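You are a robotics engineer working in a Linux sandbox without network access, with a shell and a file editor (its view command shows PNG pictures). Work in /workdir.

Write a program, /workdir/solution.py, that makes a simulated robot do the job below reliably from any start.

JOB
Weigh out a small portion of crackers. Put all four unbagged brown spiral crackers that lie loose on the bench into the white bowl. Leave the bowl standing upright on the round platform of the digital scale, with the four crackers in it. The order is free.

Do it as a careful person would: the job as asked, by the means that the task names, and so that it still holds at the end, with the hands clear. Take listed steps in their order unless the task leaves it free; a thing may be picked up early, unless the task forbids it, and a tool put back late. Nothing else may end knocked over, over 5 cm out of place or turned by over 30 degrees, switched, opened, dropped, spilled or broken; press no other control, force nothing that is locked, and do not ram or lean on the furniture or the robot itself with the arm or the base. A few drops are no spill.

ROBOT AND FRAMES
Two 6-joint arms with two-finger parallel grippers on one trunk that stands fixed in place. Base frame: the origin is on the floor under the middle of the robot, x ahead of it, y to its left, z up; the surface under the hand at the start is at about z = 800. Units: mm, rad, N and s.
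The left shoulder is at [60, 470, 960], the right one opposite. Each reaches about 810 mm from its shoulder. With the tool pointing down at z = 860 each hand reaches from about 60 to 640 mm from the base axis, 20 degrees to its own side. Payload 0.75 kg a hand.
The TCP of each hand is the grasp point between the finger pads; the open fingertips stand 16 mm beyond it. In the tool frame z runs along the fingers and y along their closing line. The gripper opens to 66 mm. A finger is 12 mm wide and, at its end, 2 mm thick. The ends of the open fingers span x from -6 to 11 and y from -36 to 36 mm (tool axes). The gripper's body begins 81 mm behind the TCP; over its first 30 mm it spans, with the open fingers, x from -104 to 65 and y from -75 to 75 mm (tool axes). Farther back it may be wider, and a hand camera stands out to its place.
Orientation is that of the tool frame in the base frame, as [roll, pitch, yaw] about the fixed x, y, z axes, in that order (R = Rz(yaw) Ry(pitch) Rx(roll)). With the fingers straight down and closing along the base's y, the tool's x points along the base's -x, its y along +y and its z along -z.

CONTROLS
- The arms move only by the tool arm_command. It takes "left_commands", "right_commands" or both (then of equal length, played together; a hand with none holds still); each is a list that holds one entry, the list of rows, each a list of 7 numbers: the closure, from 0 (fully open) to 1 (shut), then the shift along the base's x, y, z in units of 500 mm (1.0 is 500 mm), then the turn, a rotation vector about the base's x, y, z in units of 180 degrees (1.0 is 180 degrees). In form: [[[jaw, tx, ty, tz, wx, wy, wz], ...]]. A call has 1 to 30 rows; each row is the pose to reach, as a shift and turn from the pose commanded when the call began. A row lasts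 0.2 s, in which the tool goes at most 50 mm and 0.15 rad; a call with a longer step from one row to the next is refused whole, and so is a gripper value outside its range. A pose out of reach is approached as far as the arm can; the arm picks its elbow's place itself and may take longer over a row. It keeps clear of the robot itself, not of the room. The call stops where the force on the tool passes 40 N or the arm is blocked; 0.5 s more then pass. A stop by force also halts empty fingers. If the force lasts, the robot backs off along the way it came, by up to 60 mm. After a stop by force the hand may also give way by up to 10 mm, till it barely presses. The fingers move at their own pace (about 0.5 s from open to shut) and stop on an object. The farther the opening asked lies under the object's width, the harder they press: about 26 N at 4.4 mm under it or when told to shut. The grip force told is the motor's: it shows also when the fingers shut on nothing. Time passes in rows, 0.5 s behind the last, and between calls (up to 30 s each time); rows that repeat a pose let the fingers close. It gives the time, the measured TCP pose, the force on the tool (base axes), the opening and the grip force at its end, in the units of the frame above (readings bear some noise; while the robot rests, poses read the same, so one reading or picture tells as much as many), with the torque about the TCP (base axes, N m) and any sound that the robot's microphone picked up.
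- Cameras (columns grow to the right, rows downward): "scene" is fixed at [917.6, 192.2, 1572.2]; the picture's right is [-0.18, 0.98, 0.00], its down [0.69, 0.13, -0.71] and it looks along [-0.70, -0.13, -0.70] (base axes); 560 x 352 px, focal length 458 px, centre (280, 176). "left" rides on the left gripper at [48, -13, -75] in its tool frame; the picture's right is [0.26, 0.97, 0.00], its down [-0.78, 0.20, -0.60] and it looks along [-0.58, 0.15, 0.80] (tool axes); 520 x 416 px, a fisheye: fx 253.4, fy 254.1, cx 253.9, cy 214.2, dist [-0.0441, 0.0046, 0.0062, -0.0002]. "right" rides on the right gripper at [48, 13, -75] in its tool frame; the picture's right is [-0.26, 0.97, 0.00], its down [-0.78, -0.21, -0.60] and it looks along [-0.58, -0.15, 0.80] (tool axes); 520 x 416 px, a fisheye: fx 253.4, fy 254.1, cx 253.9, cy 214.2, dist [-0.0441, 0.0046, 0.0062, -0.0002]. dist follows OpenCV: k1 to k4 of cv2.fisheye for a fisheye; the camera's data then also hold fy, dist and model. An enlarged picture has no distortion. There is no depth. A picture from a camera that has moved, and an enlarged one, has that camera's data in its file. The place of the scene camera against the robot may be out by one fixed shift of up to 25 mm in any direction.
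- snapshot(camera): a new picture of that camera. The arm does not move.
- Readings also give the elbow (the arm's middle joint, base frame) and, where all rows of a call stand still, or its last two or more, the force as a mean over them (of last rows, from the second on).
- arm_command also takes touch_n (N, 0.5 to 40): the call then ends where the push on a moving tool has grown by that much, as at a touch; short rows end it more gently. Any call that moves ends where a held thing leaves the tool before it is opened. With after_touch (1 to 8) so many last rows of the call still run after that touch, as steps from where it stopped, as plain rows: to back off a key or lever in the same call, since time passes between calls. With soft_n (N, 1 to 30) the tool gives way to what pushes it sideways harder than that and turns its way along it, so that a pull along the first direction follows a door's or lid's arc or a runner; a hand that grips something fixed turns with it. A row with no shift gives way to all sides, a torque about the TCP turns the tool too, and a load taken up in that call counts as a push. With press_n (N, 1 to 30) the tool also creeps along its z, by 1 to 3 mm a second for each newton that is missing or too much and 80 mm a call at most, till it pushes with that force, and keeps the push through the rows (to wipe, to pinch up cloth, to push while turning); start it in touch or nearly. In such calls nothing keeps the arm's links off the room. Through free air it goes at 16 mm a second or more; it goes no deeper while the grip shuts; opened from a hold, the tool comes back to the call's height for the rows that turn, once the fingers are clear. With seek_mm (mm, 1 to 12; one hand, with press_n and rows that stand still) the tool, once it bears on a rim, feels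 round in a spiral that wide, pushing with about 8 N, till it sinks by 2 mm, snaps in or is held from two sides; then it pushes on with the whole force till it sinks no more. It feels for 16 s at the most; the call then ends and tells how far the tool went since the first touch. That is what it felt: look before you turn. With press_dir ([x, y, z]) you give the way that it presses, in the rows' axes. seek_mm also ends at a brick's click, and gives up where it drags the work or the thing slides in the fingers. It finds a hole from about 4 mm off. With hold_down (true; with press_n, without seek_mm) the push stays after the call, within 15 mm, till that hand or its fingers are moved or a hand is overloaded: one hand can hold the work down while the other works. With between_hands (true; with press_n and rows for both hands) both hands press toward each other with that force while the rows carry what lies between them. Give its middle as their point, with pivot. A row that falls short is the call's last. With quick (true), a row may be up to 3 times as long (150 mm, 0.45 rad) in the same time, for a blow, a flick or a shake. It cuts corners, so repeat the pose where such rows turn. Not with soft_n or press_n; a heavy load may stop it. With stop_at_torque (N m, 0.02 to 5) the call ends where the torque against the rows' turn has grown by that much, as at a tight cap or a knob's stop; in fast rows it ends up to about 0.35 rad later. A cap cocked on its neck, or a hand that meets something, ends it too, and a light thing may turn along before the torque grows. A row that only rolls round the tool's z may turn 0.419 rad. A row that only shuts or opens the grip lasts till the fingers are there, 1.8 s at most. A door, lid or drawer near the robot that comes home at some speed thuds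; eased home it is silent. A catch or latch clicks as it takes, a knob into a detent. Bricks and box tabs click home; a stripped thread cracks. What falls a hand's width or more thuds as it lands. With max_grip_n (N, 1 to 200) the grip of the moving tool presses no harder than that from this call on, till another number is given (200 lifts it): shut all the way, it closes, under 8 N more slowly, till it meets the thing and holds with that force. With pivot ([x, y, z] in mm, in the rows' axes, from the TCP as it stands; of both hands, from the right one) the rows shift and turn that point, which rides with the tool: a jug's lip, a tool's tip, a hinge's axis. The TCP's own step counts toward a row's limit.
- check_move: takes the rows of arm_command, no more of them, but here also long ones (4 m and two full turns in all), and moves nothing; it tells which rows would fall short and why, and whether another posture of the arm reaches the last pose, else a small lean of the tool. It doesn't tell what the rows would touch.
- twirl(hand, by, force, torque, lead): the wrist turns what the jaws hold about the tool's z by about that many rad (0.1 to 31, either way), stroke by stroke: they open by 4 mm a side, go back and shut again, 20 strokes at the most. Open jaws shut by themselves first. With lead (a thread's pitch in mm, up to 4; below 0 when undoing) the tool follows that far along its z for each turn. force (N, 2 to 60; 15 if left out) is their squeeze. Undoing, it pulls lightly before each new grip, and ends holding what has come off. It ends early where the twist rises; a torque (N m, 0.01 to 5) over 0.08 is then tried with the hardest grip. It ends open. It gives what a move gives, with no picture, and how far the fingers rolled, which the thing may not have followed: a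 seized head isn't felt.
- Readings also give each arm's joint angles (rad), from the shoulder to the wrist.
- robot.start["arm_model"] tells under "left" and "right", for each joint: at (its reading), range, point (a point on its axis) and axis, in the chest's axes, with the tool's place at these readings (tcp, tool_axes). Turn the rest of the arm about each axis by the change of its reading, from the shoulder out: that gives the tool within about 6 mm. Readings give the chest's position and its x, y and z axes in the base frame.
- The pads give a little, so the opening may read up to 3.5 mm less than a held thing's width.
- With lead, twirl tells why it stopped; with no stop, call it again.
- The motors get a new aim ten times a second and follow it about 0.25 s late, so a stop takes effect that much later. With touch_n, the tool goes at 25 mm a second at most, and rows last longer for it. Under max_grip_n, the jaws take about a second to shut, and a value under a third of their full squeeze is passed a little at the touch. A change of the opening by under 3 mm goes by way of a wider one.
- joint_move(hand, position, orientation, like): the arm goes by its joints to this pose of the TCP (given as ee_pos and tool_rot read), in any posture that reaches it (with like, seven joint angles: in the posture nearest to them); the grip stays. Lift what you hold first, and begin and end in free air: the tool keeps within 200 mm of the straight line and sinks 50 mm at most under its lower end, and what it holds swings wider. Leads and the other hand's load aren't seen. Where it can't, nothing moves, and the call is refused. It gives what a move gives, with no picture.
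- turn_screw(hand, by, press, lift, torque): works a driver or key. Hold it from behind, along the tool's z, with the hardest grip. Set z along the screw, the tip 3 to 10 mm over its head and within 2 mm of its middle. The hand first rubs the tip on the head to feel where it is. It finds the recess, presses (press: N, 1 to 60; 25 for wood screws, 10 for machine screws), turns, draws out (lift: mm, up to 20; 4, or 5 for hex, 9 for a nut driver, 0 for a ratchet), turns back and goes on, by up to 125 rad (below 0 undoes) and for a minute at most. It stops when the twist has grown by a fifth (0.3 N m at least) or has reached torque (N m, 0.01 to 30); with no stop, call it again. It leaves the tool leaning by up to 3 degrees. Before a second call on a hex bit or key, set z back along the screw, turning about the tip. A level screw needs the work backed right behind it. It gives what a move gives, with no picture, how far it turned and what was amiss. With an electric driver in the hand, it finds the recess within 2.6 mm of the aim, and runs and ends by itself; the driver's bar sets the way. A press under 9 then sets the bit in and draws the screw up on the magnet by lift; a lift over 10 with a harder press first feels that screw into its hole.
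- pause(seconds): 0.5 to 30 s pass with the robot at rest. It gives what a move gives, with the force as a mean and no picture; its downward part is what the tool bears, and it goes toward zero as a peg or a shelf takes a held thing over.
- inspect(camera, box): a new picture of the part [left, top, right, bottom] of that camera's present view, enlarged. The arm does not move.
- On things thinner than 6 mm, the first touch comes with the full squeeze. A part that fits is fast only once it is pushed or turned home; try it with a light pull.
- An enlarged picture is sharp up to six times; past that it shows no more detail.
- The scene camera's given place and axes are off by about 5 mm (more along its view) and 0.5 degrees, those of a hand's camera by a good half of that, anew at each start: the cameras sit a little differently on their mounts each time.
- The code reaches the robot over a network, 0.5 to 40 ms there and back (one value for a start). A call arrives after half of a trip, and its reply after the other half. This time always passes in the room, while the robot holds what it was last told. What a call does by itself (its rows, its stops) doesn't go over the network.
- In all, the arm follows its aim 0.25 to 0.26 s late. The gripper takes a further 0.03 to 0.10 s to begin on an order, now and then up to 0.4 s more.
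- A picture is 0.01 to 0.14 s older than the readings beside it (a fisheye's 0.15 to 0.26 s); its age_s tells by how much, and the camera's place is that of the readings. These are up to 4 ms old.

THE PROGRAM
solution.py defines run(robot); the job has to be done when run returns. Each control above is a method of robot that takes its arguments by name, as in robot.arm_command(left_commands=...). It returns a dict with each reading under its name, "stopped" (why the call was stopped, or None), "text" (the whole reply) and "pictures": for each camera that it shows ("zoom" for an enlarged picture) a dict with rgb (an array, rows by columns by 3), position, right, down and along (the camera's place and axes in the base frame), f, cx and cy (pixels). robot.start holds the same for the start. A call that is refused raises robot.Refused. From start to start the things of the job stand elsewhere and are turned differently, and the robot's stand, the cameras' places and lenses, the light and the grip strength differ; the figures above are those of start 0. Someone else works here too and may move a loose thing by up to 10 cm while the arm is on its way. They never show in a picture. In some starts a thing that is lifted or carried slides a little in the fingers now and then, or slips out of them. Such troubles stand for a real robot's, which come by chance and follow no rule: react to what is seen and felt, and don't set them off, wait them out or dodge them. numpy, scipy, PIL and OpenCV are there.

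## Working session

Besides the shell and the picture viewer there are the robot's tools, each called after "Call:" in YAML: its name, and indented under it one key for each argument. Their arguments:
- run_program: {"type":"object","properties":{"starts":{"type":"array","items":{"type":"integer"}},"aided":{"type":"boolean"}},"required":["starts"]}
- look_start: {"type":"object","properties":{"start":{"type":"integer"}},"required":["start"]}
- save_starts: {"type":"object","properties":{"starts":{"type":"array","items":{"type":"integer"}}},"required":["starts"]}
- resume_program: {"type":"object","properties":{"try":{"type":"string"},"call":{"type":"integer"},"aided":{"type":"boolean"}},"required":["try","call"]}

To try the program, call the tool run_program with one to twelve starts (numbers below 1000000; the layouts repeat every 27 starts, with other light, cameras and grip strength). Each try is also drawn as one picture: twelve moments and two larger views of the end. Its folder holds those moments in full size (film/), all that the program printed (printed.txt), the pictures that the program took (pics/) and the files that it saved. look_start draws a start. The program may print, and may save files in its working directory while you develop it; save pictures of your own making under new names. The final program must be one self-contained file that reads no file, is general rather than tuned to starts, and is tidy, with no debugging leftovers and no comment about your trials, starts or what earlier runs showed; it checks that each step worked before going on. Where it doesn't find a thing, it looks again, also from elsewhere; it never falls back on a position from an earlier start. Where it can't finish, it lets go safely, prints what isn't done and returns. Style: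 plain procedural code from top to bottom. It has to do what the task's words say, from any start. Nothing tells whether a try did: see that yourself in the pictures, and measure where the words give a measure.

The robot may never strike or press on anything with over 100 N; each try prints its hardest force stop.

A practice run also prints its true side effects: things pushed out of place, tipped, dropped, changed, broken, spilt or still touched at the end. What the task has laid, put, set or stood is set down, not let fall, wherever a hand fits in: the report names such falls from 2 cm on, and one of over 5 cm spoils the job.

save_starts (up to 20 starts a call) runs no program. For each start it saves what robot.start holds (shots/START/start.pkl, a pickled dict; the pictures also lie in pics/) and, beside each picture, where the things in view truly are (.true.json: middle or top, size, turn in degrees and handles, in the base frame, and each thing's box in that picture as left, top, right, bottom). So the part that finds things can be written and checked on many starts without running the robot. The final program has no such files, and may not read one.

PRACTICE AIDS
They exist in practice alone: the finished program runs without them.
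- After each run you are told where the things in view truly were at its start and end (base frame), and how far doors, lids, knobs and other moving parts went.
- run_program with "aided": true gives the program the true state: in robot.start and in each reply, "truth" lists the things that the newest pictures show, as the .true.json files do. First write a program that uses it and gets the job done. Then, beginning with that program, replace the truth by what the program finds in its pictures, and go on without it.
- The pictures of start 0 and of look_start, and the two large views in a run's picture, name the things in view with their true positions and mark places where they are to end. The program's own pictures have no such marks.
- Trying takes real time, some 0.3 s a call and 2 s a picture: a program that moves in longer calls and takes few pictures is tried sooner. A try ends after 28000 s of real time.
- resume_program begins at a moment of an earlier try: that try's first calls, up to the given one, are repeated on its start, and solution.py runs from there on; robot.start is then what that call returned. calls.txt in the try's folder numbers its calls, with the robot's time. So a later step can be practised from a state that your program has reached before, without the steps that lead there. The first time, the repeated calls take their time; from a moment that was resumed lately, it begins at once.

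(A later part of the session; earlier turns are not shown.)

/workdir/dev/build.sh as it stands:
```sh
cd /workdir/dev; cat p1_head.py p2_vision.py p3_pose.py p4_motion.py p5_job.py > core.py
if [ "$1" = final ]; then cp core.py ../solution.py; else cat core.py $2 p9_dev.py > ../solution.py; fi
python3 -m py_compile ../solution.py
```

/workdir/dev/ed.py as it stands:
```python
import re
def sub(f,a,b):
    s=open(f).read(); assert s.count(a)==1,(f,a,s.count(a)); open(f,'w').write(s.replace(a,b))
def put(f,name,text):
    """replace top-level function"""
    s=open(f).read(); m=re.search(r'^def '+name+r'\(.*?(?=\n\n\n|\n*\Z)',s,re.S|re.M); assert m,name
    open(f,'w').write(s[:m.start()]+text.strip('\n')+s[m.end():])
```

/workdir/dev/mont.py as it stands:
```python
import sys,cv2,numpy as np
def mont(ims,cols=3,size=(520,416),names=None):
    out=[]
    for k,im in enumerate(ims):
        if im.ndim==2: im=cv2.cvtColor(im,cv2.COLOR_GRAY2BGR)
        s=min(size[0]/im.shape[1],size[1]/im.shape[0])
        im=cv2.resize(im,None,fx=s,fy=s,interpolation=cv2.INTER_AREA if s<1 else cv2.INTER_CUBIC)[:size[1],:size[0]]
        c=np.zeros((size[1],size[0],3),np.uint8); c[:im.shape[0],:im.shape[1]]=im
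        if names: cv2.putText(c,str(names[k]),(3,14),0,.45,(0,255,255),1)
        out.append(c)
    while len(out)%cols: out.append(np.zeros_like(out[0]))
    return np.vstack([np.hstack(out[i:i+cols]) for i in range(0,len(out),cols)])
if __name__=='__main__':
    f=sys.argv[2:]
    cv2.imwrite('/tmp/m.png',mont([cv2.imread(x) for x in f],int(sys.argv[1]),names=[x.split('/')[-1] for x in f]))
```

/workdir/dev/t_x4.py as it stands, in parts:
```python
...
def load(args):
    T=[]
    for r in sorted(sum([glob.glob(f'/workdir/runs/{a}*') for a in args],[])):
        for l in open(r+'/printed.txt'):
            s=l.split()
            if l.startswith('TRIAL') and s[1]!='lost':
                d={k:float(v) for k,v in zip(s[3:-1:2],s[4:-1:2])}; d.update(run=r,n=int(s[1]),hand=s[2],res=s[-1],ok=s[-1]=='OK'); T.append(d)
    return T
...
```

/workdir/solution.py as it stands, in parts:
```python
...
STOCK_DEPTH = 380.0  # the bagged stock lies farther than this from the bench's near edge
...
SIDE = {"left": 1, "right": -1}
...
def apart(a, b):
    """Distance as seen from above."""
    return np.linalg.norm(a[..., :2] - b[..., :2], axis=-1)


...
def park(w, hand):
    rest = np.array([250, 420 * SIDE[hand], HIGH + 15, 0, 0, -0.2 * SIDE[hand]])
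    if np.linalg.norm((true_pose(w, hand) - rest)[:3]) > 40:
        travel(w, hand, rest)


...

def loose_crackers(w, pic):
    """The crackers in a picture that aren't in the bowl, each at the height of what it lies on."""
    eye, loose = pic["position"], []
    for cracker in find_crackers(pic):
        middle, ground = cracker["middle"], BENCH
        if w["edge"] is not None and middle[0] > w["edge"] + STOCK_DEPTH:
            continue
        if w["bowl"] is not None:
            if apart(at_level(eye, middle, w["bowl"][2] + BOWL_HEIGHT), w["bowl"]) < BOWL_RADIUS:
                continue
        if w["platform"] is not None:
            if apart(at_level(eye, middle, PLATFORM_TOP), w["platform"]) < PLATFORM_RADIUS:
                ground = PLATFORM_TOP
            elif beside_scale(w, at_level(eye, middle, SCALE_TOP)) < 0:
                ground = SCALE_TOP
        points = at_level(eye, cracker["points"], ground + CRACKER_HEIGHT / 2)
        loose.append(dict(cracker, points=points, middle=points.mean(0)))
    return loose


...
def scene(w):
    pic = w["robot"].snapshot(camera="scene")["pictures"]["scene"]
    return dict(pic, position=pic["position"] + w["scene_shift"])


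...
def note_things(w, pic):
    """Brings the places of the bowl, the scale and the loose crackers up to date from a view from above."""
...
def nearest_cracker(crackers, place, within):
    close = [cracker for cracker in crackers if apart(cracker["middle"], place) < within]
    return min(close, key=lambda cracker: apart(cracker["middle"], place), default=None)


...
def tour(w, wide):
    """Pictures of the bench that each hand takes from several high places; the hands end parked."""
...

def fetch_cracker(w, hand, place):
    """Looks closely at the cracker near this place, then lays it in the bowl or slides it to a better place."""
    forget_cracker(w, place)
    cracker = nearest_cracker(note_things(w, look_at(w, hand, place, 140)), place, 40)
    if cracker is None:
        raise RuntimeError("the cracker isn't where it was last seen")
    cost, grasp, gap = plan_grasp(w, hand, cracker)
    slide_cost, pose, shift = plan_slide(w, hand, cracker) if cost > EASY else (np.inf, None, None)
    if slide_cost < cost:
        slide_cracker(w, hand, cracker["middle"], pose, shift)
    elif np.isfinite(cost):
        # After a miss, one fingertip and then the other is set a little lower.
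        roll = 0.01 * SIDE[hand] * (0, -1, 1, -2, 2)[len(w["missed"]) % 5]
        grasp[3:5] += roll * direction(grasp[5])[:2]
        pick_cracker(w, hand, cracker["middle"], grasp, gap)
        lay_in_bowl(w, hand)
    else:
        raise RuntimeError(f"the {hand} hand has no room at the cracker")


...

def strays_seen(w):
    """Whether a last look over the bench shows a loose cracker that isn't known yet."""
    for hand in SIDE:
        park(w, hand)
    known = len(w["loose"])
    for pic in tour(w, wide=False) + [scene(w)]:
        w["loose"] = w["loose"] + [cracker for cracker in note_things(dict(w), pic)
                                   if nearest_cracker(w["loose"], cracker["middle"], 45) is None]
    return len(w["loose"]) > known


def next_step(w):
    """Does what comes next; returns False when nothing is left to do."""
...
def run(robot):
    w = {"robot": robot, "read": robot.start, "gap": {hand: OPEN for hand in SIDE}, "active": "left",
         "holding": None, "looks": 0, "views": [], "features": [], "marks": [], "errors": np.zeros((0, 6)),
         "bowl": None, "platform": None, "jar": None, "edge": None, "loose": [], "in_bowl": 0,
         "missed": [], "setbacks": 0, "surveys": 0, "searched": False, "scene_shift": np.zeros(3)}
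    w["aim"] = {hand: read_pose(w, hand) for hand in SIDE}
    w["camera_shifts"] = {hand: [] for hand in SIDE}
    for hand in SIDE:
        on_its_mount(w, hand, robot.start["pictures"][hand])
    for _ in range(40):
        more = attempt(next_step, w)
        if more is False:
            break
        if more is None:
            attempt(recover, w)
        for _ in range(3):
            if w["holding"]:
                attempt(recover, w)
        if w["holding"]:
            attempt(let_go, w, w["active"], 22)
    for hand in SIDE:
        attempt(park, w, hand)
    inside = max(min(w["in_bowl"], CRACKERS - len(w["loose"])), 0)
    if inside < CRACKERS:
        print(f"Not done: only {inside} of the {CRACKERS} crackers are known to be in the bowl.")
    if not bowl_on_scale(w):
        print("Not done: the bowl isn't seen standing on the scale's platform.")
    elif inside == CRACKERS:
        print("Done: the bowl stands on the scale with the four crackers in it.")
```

```bash
cd /workdir/dev; cat > /tmp/held.py <<'E'
import sys,glob,os,re,cv2; sys.path.insert(0,'/workdir/dev')
from mont import mont
import numpy as np
ims=[];names=[]
for d in sorted(glob.glob('/workdir/runs/04[189]_start*')):
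    fs=sorted(glob.glob(d+'/pics/*.png'))
    for a,b in zip(fs,fs[1:]):
        if 'scene' in a and 'left' in b:
            im=cv2.imread(b); c=im[150:200,225:290].astype(float)
            if np.median(c[...,1])<70 and int(os.path.basename(b)[:3])-int(os.path.basename(a)[:3])>2:
                ims.append(im[30:270,130:410]); names.append(d[-3:]+' '+os.path.basename(b)[:3])
print(len(ims))
cv2.imwrite('/tmp/m.png',mont(ims,9,(196,168),names))
E
python3 /tmp/held.py; sed -n 232,263p /workdir/runs/049_start153/calls.txt | cut -c1-200; cat t_cross.py | head -40; cat rep.py
```

```text
36
232 293.0 s arm_command
233 293.0 s snapshot
234 294.8 s arm_command
235 297.7 s arm_command
236 297.7 s snapshot
237 299.0 s arm_command
238 300.7 s arm_command
239 303.2 s arm_command
240 304.8 s arm_command
241 306.9 s arm_command
242 306.9 s snapshot
243 310.8 s arm_command
244 313.2 s arm_command
245 313.2 s snapshot
246 315.6 s arm_command
247 315.6 s snapshot
248 317.9 s arm_command
249 317.9 s snapshot
250 320.0 s arm_command
251 320.0 s snapshot
252 322.8 s arm_command
253 322.8 s snapshot
254 325.1 s arm_command
255 325.1 s snapshot
256 327.5 s arm_command
257 327.5 s snapshot
258 329.7 s arm_command
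259 329.7 s snapshot
260 330.1 s snapshot
261 335.6 s arm_command
262 335.6 s snapshot
263 340.9 s arm_command
import sys,pickle,numpy as np,glob,re
np.set_printoptions(suppress=True,precision=1,linewidth=200)
rows=[]
for r in sorted(sum([glob.glob(f'/workdir/runs/{a}*') for a in sys.argv[1:]],[])):
    try: L=pickle.load(open(r+'/log.pkl','rb'))
    except Exception: continue
    read=None
    for n,(k,a,R) in enumerate(L):
        if k!='snapshot': read=R; continue
        h=a['camera']
        if h=='scene' or not (20<read[h+'_finger_gap']<55 and read[h+'_finger_force']>1) or L[n+1][0]!='arm_command': continue
        T=R['truth']; B=[t for t in T if t['name']=='weighing bowl']; C=[t for t in T if t['name']=='spiral cracker' and abs(t['centre'][2]-read[h+'_ee_pos'][2]+14)<14]
        m=next(i for i in range(n+1,len(L)) if L[i][0]=='snapshot'); B2=[t for t in L[m][2]['truth'] if t['name']=='weighing bowl']
        if not(B and C and B2): continue
        c=np.array(C[0]['centre'])-B[0]['centre']+[0,0,28.4]; rw=np.array(L[n+1][1][h+'_commands'][0])[:,1:4]*500
        path=c+np.vstack([np.linspace(p,q,20) for p,q in zip(np.vstack([np.zeros(3),rw]),rw)])
        rr=np.linalg.norm(path[:,:2],axis=1); i=np.argmax(path[:,2]<59.5)
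        rows.append((r.split('/')[-1],n,round(rr[0]),round(c[2]),C[0]['tilt'],round(path[np.argmax(rr<67),2]),round(path[np.argmax(rr<42),2]),round(rr[i]),np.array(B2[0]['centre'])-B[0]['centre'],'SLIP' if L[n+1][2]['stopped'] else ''))
print('r0 z0 tilt z@67 z@42 r@rimlevel'); print(np.percentile([x[2:8] for x in rows],[0,5,50,95,100],axis=0),len(rows))
for x in rows:
    if x[-1] or abs(x[-2]).max()>0.5 or x[7]>35: print(*x)
import sys,re,pickle,numpy as np,glob
np.set_printoptions(suppress=True,precision=1)
runs=sorted(sum([glob.glob(f'/workdir/runs/{a}*') for a in sys.argv[1:]],[]),key=lambda r:(r.split('_')[0],int(r.split('start')[-1])))
for r in runs:
    L=pickle.load(open(r+'/log.pkl','rb')); txt=open(r+'/printed.txt').read()
    g=[]
    for i,(k,a,R) in enumerate(L):
        if 'max_grip_n' in a and a.get('left_commands',a.get('right_commands'))[0][0][0]==1:
            h='left' if 'left_commands' in a else 'right'
            g.append(f"{i}{h[0]}:{R[h+'_finger_gap']}/{R[h+'_finger_force']:.0f}")
    print(r.split('/')[-1],len(L),' '.join(g))
    last=''
    T={}
    for k,a,R in L:
        for t in R.get('truth') or []: T[t['name'],tuple(t['size'][:2]) if t['name']=='spiral cracker' else 0]=t
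    if T:
        b=np.array(T['weighing bowl',0]['centre']); print('      bowl off',b-T['round scale platform',0]['centre'],T['weighing bowl',0]['tilt'],'slides',txt.count('slide_cracker'),'touch',re.findall(r'touch \[ *\S+ +\S+ +(\S+) *\]',txt))
    for l in txt.split('\n'):
        m=re.match(r' *[.\[](\d+)',l)
        if m: last=m[1]
        if re.match(r'Setback|CRASH|Not done|Done|Trace|\w+Error',l) or 'heard' in l: print('    ',last,l.strip()[:110] if 'heard' not in l else l[l.index('heard'):])
```

View /tmp/m.png

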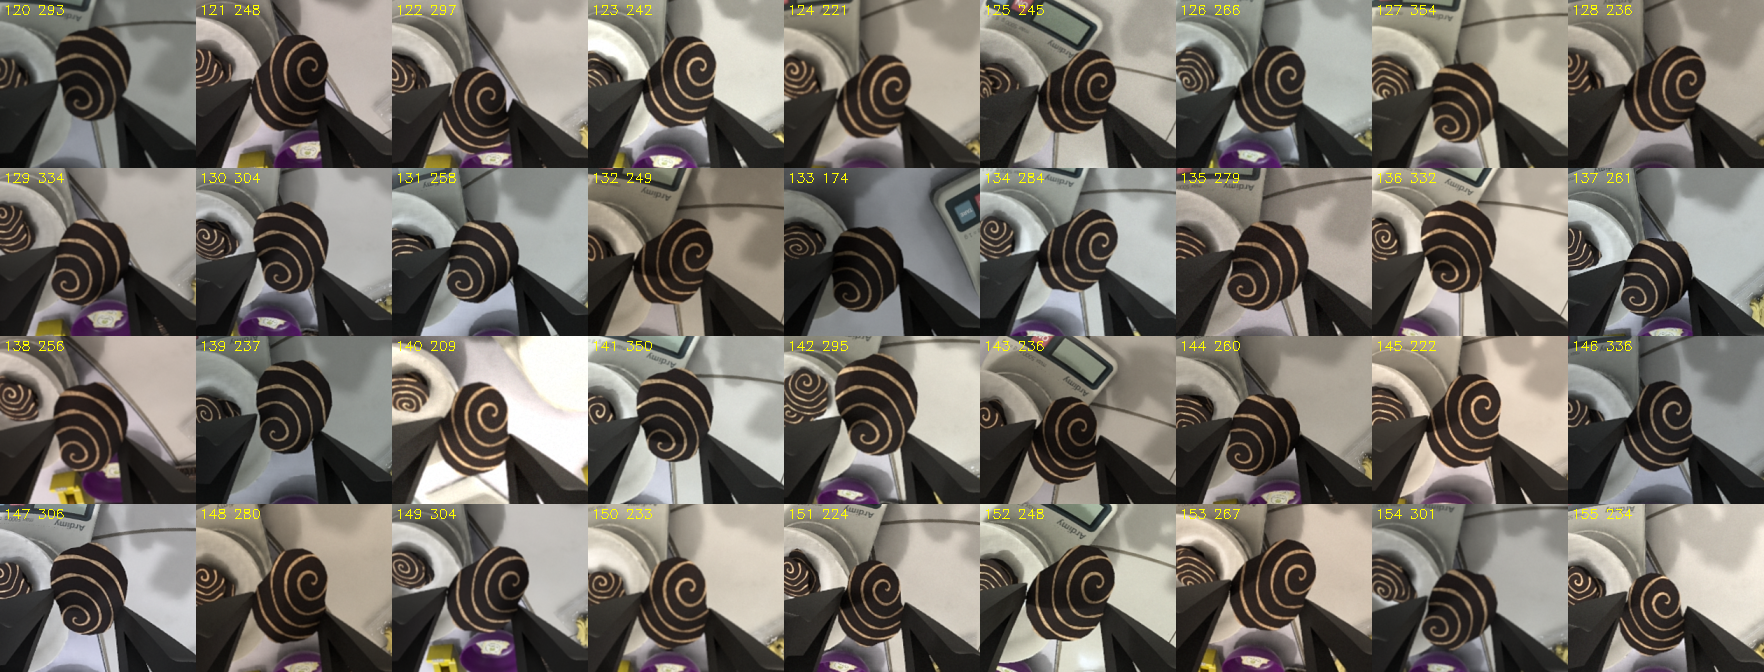

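```bash
cd /workdir/runs; grep -H "left the tool" */printed.txt | cut -c1-130; grep -H "isn't held" 04[0189]*/printed.txt | cut -c1-130 | sort | uniq -c; cat /workdir/dev/t_jerk.py; ls /workdir/dev
```

```text
005_start0/printed.txt:TROUBLE stopped in row 5 (right hand): the held thing left the tool; the commanded pose is now the measured
005_start0/printed.txt:TROUBLE stopped in row 4 (right hand): the held thing left the tool; the commanded pose is now the measured
007_start0/printed.txt:43.5 [379.6, -286.0, 842.5] [3.0, 2.6, 1.2] 24.6 0.0 stopped in row 3 (right hand): the held thing left the
011_start0/printed.txt:Setback: stopped in row 5 (right hand): the held thing left the tool; the commanded pose is now the measure
011_start2/printed.txt:Setback: stopped in row 3 (right hand): the held thing left the tool; the commanded pose is now the measure
013_start2/printed.txt:TRIAL 132 r to -4.5 grip 12 lean 0 ahead 8 STOP stopped in row 4 (right hand): the held thing left the tool
013_start2/printed.txt:TRIAL 358 r to -4.5 grip 12 lean -26 ahead -4 STOP stopped in row 3 (right hand): the held thing left the t
013_start4/printed.txt:TRIAL 734 l to -4.5 grip 12 lean 26 ahead 4 STOP stopped in row 3 (left hand): the held thing left the tool
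013_start6/printed.txt:TRIAL 196 r to -4.5 grip 12 lean -26 ahead -4 STOP stopped in row 3 (right hand): the held thing left the t
013_start6/printed.txt:TRIAL 394 r to -4.5 grip 12 lean 23 ahead 0 STOP stopped in row 1 (right hand): the held thing left the too
013_start6/printed.txt:TRIAL 484 r to -4.5 grip 12 lean 32 ahead -8 STOP stopped in row 1 (right hand): the held thing left the to
016_start12/printed.txt:STOPPED stopped in row 3 (right hand): the held thing left the tool; the commanded pose is now the
016_start12/printed.txt:STOPPED stopped in row 3 (right hand): the held thing left the tool; the commanded pose is now the
016_start12/printed.txt:STOPPED stopped in row 3 (left hand): the held thing left the tool; the commanded pose is now the 
016_start12/printed.txt:STOPPED stopped in row 3 (left hand): the held thing left the tool; the commanded pose is now the 
016_start12/printed.txt:STOPPED stopped in row 3 (left hand): the held thing left the tool; the commanded pose is now the 
016_start13/printed.txt:STOPPED stopped in row 3 (right hand): the held thing left the tool; the commanded pose is now the
016_start13/printed.txt:STOPPED stopped in row 3 (left hand): the held thing left the tool; the commanded pose is now the 
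016_start13/printed.txt:STOPPED stopped in row 3 (left hand): the held thing left the tool; the commanded pose is now the 
016_start20/printed.txt:STOPPED stopped in row 4 (right hand): the held thing left the tool; the commanded pose is now the
016_start20/printed.txt:STOPPED stopped in row 3 (right hand): the held thing left the tool; the commanded pose is now the
016_start20/printed.txt:STOPPED stopped in row 3 (right hand): the held thing left the tool; the commanded pose is now the
016_start20/printed.txt:STOPPED stopped in row 3 (right hand): the held thing left the tool; the commanded pose is now the
016_start20/printed.txt:STOPPED stopped in row 1 (left hand): the held thing left the tool; the commanded pose is now the 
016_start21/printed.txt:STOPPED stopped in row 3 (right hand): the held thing left the tool; the commanded pose is now the
016_start21/printed.txt:STOPPED stopped in row 3 (right hand): the held thing left the tool; the commanded pose is now the
016_start21/printed.txt:STOPPED stopped in row 3 (left hand): the held thing left the tool; the commanded pose is now the 
016_start24/printed.txt:STOPPED stopped in row 3 (right hand): the held thing left the tool; the commanded pose is now the
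016_start24/printed.txt:STOPPED stopped in row 1 (right hand): the held thing left the tool; the commanded pose is now the
016_start24/printed.txt:STOPPED stopped in row 3 (right hand): the held thing left the tool; the commanded pose is now the
016_start24/printed.txt:STOPPED stopped in row 3 (right hand): the held thing left the tool; the commanded pose is now the
016_start24/printed.txt:STOPPED stopped in row 3 (left hand): the held thing left the tool; the commanded pose is now the 
016_start24/printed.txt:STOPPED stopped in row 3 (left hand): the held thing left the tool; the commanded pose is now the 
016_start3/printed.txt:STOPPED stopped in row 3 (left hand): the held thing left the tool; the commanded pose is now the 
016_start3/printed.txt:STOPPED stopped in row 1 (left hand): the held thing left the tool; the commanded pose is now the 
016_start3/printed.txt:STOPPED stopped in row 3 (left hand): the held thing left the tool; the commanded pose is now the 
017_start13/printed.txt:STOPPED stopped in row 1 (left hand): the held thing left the tool; the commanded pose is now the 
017_start20/printed.txt:STOPPED stopped in row 3 (right hand): the held thing left the tool; the commanded pose is now the
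017_start20/printed.txt:STOPPED stopped in row 3 (left hand): the held thing left the tool; the commanded pose is now the 
017_start21/printed.txt:STOPPED stopped in row 3 (right hand): the held thing left the tool; the commanded pose is now the
017_start4/printed.txt:STOPPED stopped in row 4 (right hand): the held thing left the tool; the commanded pose is now the
018_start13/printed.txt:STOPPED stopped in row 3 (right hand): the held thing left the tool; the commanded pose is now the
018_start13/printed.txt:STOPPED stopped in row 3 (right hand): the held thing left the tool; the commanded pose is now the
018_start13/printed.txt:STOPPED stopped in row 3 (right hand): the held thing left the tool; the commanded pose is now the
018_start13/printed.txt:STOPPED stopped in row 3 (left hand): the held thing left the tool; the commanded pose is now the 
018_start14/printed.txt:STOPPED stopped in row 3 (right hand): the held thing left the tool; the commanded pose is now the
018_start14/printed.txt:STOPPED stopped in row 3 (right hand): the held thing left the tool; the commanded pose is now the
018_start14/printed.txt:STOPPED stopped in row 3 (right hand): the held thing left the tool; the commanded pose is now the
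018_start14/printed.txt:STOPPED stopped in row 3 (right hand): the held thing left the tool; the commanded pose is now the
018_start14/printed.txt:STOPPED stopped in row 3 (left hand): the held thing left the tool; the commanded pose is now the 
018_start14/printed.txt:STOPPED stopped in row 3 (left hand): the held thing left the tool; the commanded pose is now the 
018_start14/printed.txt:STOPPED stopped in row 3 (left hand): the held thing left the tool; the commanded pose is now the 
018_start14/printed.txt:STOPPED stopped in row 4 (left hand): the held thing left the tool; the commanded pose is now the 
018_start20/printed.txt:STOPPED stopped in row 3 (right hand): the held thing left the tool; the commanded pose is now the
018_start20/printed.txt:STOPPED stopped in row 3 (right hand): the held thing left the tool; the commanded pose is now the
018_start20/printed.txt:STOPPED stopped in row 3 (right hand): the held thing left the tool; the commanded pose is now the
018_start20/printed.txt:STOPPED stopped in row 3 (left hand): the held thing left the tool; the commanded pose is now the 
018_start21/printed.txt:STOPPED stopped in row 3 (right hand): the held thing left the tool; the commanded pose is now the
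018_start21/printed.txt:STOPPED stopped in row 3 (right hand): the held thing left the tool; the commanded pose is now the
018_start21/printed.txt:STOPPED stopped in row 3 (right hand): the held thing left the tool; the commanded pose is now the
018_start21/printed.txt:STOPPED stopped in row 3 (right hand): the held thing left the tool; the commanded pose is now the
018_start21/printed.txt:STOPPED stopped in row 3 (right hand): the held thing left the tool; the commanded pose is now the
018_start21/printed.txt:STOPPED stopped in row 3 (left hand): the held thing left the tool; the commanded pose is now the 
018_start21/printed.txt:STOPPED stopped in row 3 (left hand): the held thing left the tool; the commanded pose is now the 
018_start21/printed.txt:STOPPED stopped in row 3 (left hand): the held thing left the tool; the commanded pose is now the 
018_start24/printed.txt:STOPPED stopped in row 3 (right hand): the held thing left the tool; the commanded pose is now the
018_start24/printed.txt:STOPPED stopped in row 3 (right hand): the held thing left the tool; the commanded pose is now the
018_start24/printed.txt:STOPPED stopped in row 3 (right hand): the held thing left the tool; the commanded pose is now the
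018_start24/printed.txt:STOPPED stopped in row 3 (right hand): the held thing left the tool; the commanded pose is now the
018_start24/printed.txt:STOPPED stopped in row 1 (right hand): the held thing left the tool; the commanded pose is now the
018_start24/printed.txt:STOPPED stopped in row 4 (right hand): the held thing left the tool; the commanded pose is now the
018_start24/printed.txt:STOPPED stopped in row 3 (right hand): the held thing left the tool; the commanded pose is now the
018_start24/printed.txt:STOPPED stopped in row 3 (left hand): the held thing left the tool; the commanded pose is now the 
018_start24/printed.txt:STOPPED stopped in row 3 (left hand): the held thing left the tool; the commanded pose is now the 
018_start4/printed.txt:STOPPED stopped in row 6 (right hand): the held thing left the tool; the commanded pose is now the
018_start4/printed.txt:STOPPED stopped in row 3 (right hand): the held thing left the tool; the commanded pose is now the
018_start4/printed.txt:STOPPED stopped in row 3 (right hand): the held thing left the tool; the commanded pose is now the
018_start4/printed.txt:STOPPED stopped in row 5 (left hand): the held thing left the tool; the commanded pose is now the 
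018_start4/printed.txt:STOPPED stopped in row 3 (left hand): the held thing left the tool; the commanded pose is now the 
019_start3/printed.txt:Setback: stopped in row 3 (right hand): the held thing left the tool; the commanded pose is now the measure
021_start0/printed.txt:Setback: stopped in row 5 (right hand): the held thing left the tool; the commanded pose is now the measure
021_start0/printed.txt:Setback: stopped in row 4 (right hand): the held thing left the tool; the commanded pose is now the measure
021_start0/printed.txt:Setback: stopped in row 4 (left hand): the held thing left the tool; the commanded pose is now the measured
021_start4/printed.txt:Setback: stopped in row 11 (left hand): the held thing left the tool; the commanded pose is now the measure
024_start0/printed.txt:stopped in row 3 (left hand): the held thing left the tool; the commanded pose is now the measured one
025_start0/printed.txt:stopped in row 4 (left hand): the held thing left the tool; the commanded pose is now the measured one
026_start4/printed.txt:stopped in row 5 (left hand): the held thing left the tool; the commanded pose is now the measured one
029_start24/printed.txt:Setback: stopped in row 4 (right hand): the held thing left the tool; the commanded pose is now the measur
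029_start24/printed.txt:Setback: stopped in row 14 (right hand): the held thing left the tool; the commanded pose is now the measu
029_start24/printed.txt:Setback: stopped in row 7 (left hand): the held thing left the tool; the commanded pose is now the measure
029_start24/printed.txt:Setback: stopped in row 6 (left hand): the held thing left the tool; the commanded pose is now the measure
029_start24/printed.txt:Setback: stopped in row 6 (left hand): the held thing left the tool; the commanded pose is now the measure
029_start4/printed.txt:Setback: stopped in row 16 (left hand): the held thing left the tool; the commanded pose is now the measure
031_start106/printed.txt:Setback: stopped in row 5 (right hand): the held thing left the tool; the commanded pose is now the measu
031_start107/printed.txt:Setback: stopped in row 5 (right hand): the held thing left the tool; the commanded pose is now the measu
031_start109/printed.txt:Setback: stopped in row 3 (right hand): the held thing left the tool; the commanded pose is now the measu
036_start105/printed.txt:Setback: stopped in row 5 (right hand): the held thing left the tool; the commanded pose is now the measu
039_start105/printed.txt:Setback: stopped in row 14 (left hand): the held thing left the tool; the commanded pose is now the measu
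040_start112/printed.txt:Setback: stopped in row 9 (left hand): the held thing left the tool; the commanded pose is now the measur
040_start114/printed.txt:Setback: stopped in row 7 (right hand): the held thing left the tool; the commanded pose is now the measu
040_start119/printed.txt:Setback: stopped in row 5 (left hand): the held thing left the tool; the commanded pose is now the measur
041_start123/printed.txt:Setback: stopped in row 5 (right hand): the held thing left the tool; the commanded pose is now the measu
041_start125/printed.txt:Setback: stopped in row 5 (right hand): the held thing left the tool; the commanded pose is now the measu
041_start127/printed.txt:Setback: stopped in row 3 (right hand): the held thing left the tool; the commanded pose is now the measu
042_start105/printed.txt:130.3 [334.4, -14.2, 885.3] 27.9 0.1 stopped in row 5 (right hand): the held thing left the tool; the com
048_start134/printed.txt:Setback: stopped in row 17 (right hand): the held thing left the tool; the commanded pose is now the meas
048_start141/printed.txt:Setback: stopped in row 4 (right hand): the held thing left the tool; the commanded pose is now the measu
049_start153/printed.txt:Setback: stopped in row 4 (left hand): the held thing left the tool; the commanded pose is now the measur
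      1 040_start119/printed.txt:Setback: the cracker isn't held across its width
      1 041_start120/printed.txt:Setback: the cracker isn't held across its width
      1 041_start127/printed.txt:Setback: the cracker isn't held across its width
      1 041_start129/printed.txt:Setback: the cracker isn't held across its width
      1 048_start135/printed.txt:Setback: the cracker isn't held across its width
      2 048_start136/printed.txt:Setback: the cracker isn't held across its width
      1 048_start142/printed.txt:Setback: the cracker isn't held across its width
      3 049_start146/printed.txt:Setback: the cracker isn't held across its width
      1 049_start147/printed.txt:Setback: the cracker isn't held across its width
      1 049_start148/printed.txt:Setback: the cracker isn't held across its width
import sys,pickle,numpy as np,glob,re
for r in sorted(sum([glob.glob(f'/workdir/runs/{a}*') for a in sys.argv[1:]],[])):
    try: L=pickle.load(open(r+'/log.pkl','rb'))
    except Exception: continue
    txt=open(r+'/printed.txt').read(); out=[]
    for m in re.finditer(r'\[(\d+) t=\S+ set_down',txt):
        n=int(m[1]); S=[i for i,x in enumerate(L) if x[0]=='snapshot']
        try: a=max(i for i in S if i<=n); b=min(i for i in S if i>n)
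        except ValueError: continue
        def rel(i):
            T=L[i][2].get('truth') or []; B=[t for t in T if t['name']=='weighing bowl']
            return {tuple(t['size'][:2]):np.array(t['centre'])-B[0]['centre'] for t in T if t['name']=='spiral cracker'} if B else {}
        A,B=rel(a),rel(b)
        d=[np.linalg.norm(A[k]-B[k]) for k in A if k in B and np.linalg.norm(A[k])<60]
        g=[x[2] for x in L[:n+1] if x[0]=='arm_command'][-1]
        if d: out.append(f"{max(d):.0f}mm@{max(g['left_finger_force'],g['right_finger_force']):.0f}N")
    if out: print(r.split('/')[-1],*out,'slips',txt.count('left the tool'),end=' | ')
ba.pkl
ba.py
bowlprof.py
build.sh
common.py
core.py
ds.py
e30.py
e31.py
e40.py
ed.py
final_041.py
fing.py
jm.py
mkreplay.py
mkx.py
mont.py
p.sh
p1_head.py
p2_vision.py
p3_pose.py
p4_motion.old
p4_motion.py
p5_job.bak031
p5_job.old
p5_job.py
p9_dev.py
pic.py
pnp.py
rep.py
sb.sh
t2.py
t_ag2.py
t_agree.py
t_align.py
t_conf.py
t_conf2.py
t_conf3.py
t_cross.py
t_edge.py
t_f.py
t_fp.py
t_held.py
t_jerk.py
t_lag.py
t_moved.py
t_pad.py
t_pad2.py
t_pad3.py
t_plan.py
t_q.py
t_q2.py
t_q3.py
t_q4.py
t_q5.py
t_reach.py
t_reach2.py
t_ring.py
t_sc.py
t_see.py
t_tau.py
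t_tip.py
t_tip2.py
t_touch.py
t_vis.py
t_x1.py
t_x2.py
t_x2b.py
t_x4.py
t_x4b.py
t_x5.py
t_x6.py
t_x8.py
tex.py
x1.py
x2.py
x3.py
x4.py
x5.py
x6.py
x7.py
x8.py
xp.py
```

```bash
cd /workdir/dev; cp ../solution.py final_049.py; grep -n "STOCK_DEPTH\|def strays_seen\|isn't where it was last seen\|\"missed\": \[\]" p[1-5]*.py
python3 - <<'E'
from ed import sub,put
import glob
def where(s):
    return [f for f in sorted(glob.glob('p[1-5]_*.py')) if s in open(f).read()][0]
f=where('def loose_crackers')
sub(f,'''"""The crackers in a picture that aren't in the bowl, each at the height of what it lies on."""''',
      '''"""The crackers over the bench that aren't in the bowl, each at the height of what it lies on."""''')
sub(f,'''if w["edge"] is not None and middle[0] > w["edge"] + STOCK_DEPTH:''',
      '''if w["edge"] is not None and not -15 < middle[0] - w["edge"] < STOCK_DEPTH:''')
f=where('def fetch_cracker')
sub(f,'''    if cracker is None:
        raise RuntimeError("the cracker isn't where it was last seen")''',
'''    if cracker is None:
        w["empty"].append(place)
        raise RuntimeError("the cracker isn't where it was last seen")''')
put(f,'strays_seen','''
def strays_seen(w):
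    """Whether a last look over the bench shows a new loose cracker that close looks haven't ruled out."""
    for hand in SIDE:
        park(w, hand)
    known = len(w["loose"])
    for pic in tour(w, wide=False) + [scene(w)]:
        w["loose"] = w["loose"] + [cracker for cracker in note_things(dict(w), pic)
                                   if nearest_cracker(w["loose"], cracker["middle"], 45) is None
                                   and sum(apart(place, cracker["middle"]) < 20 for place in w["empty"]) < 3]
    return len(w["loose"]) > known
''')
sub(f,'''"edge": None, "loose": [], "in_bowl": 0,''','''"edge": None, "loose": [], "empty": [], "in_bowl": 0,''')
E
sh build.sh final; diff final_049.py ../solution.py
cat > /tmp/c153.py <<'E'
import sys,json; sys.path.insert(0,'/workdir/dev')
import numpy as np, core as S
from PIL import Image
for n in ('293_scene','317_scene','001_scene'):
    d='/workdir/runs/049_start153/pics/'+n
    pic={k:(np.array(v,float) if isinstance(v,list) else v) for k,v in json.load(open(d+'.json')).items()}
    pic['rgb']=np.array(Image.open(d+'.png').convert('RGB'))
    w=dict(edge=289.,bowl=np.array([523,116,836.]) if n!='001_scene' else None,platform=np.array([531,119,836.]),panel=3.14)
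    print(n,[np.round(c['middle']) for c in S.loose_crackers(w,pic)])
E
python3 /tmp/c153.py; md5sum ../solution.py
```

```text
p1_head.py:14:STOCK_DEPTH = 380.0  # the bagged stock lies farther than this from the bench's near edge
p5_job.py:20:        if w["edge"] is not None and middle[0] > w["edge"] + STOCK_DEPTH:
p5_job.py:334:        raise RuntimeError("the cracker isn't where it was last seen")
p5_job.py:380:        raise RuntimeError("the bowl isn't where it was last seen")
p5_job.py:398:            raise RuntimeError("the bowl isn't where it was last seen")
p5_job.py:544:def strays_seen(w):
p5_job.py:594:         "missed": [], "setbacks": 0, "surveys": 0, "searched": False, "scene_shift": np.zeros(3)}
673c673
<     """The crackers in a picture that aren't in the bowl, each at the height of what it lies on."""
---
>     """The crackers over the bench that aren't in the bowl, each at the height of what it lies on."""
677c677
<         if w["edge"] is not None and middle[0] > w["edge"] + STOCK_DEPTH:
---
>         if w["edge"] is not None and not -15 < middle[0] - w["edge"] < STOCK_DEPTH:
990a991
>         w["empty"].append(place)
1202c1203
<     """Whether a last look over the bench shows a loose cracker that isn't known yet."""
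---
>     """Whether a last look over the bench shows a new loose cracker that close looks haven't ruled out."""
1208c1209,1210
<                                    if nearest_cracker(w["loose"], cracker["middle"], 45) is None]
---
>                                    if nearest_cracker(w["loose"], cracker["middle"], 45) is None
>                                    and sum(apart(place, cracker["middle"]) < 20 for place in w["empty"]) < 3]
1250c1252
<          "bowl": None, "platform": None, "jar": None, "edge": None, "loose": [], "in_bowl": 0,
---
>          "bowl": None, "platform": None, "jar": None, "edge": None, "loose": [], "empty": [], "in_bowl": 0,
293_scene []
317_scene []
001_scene [array([ 336., -275.,  802.]), array([ 437., -228.,  802.]), array([459., 286., 802.]), array([ 539., -165.,  802.])]
0536fa8639ece412f16d74a5791fc4ee  ../solution.py
```

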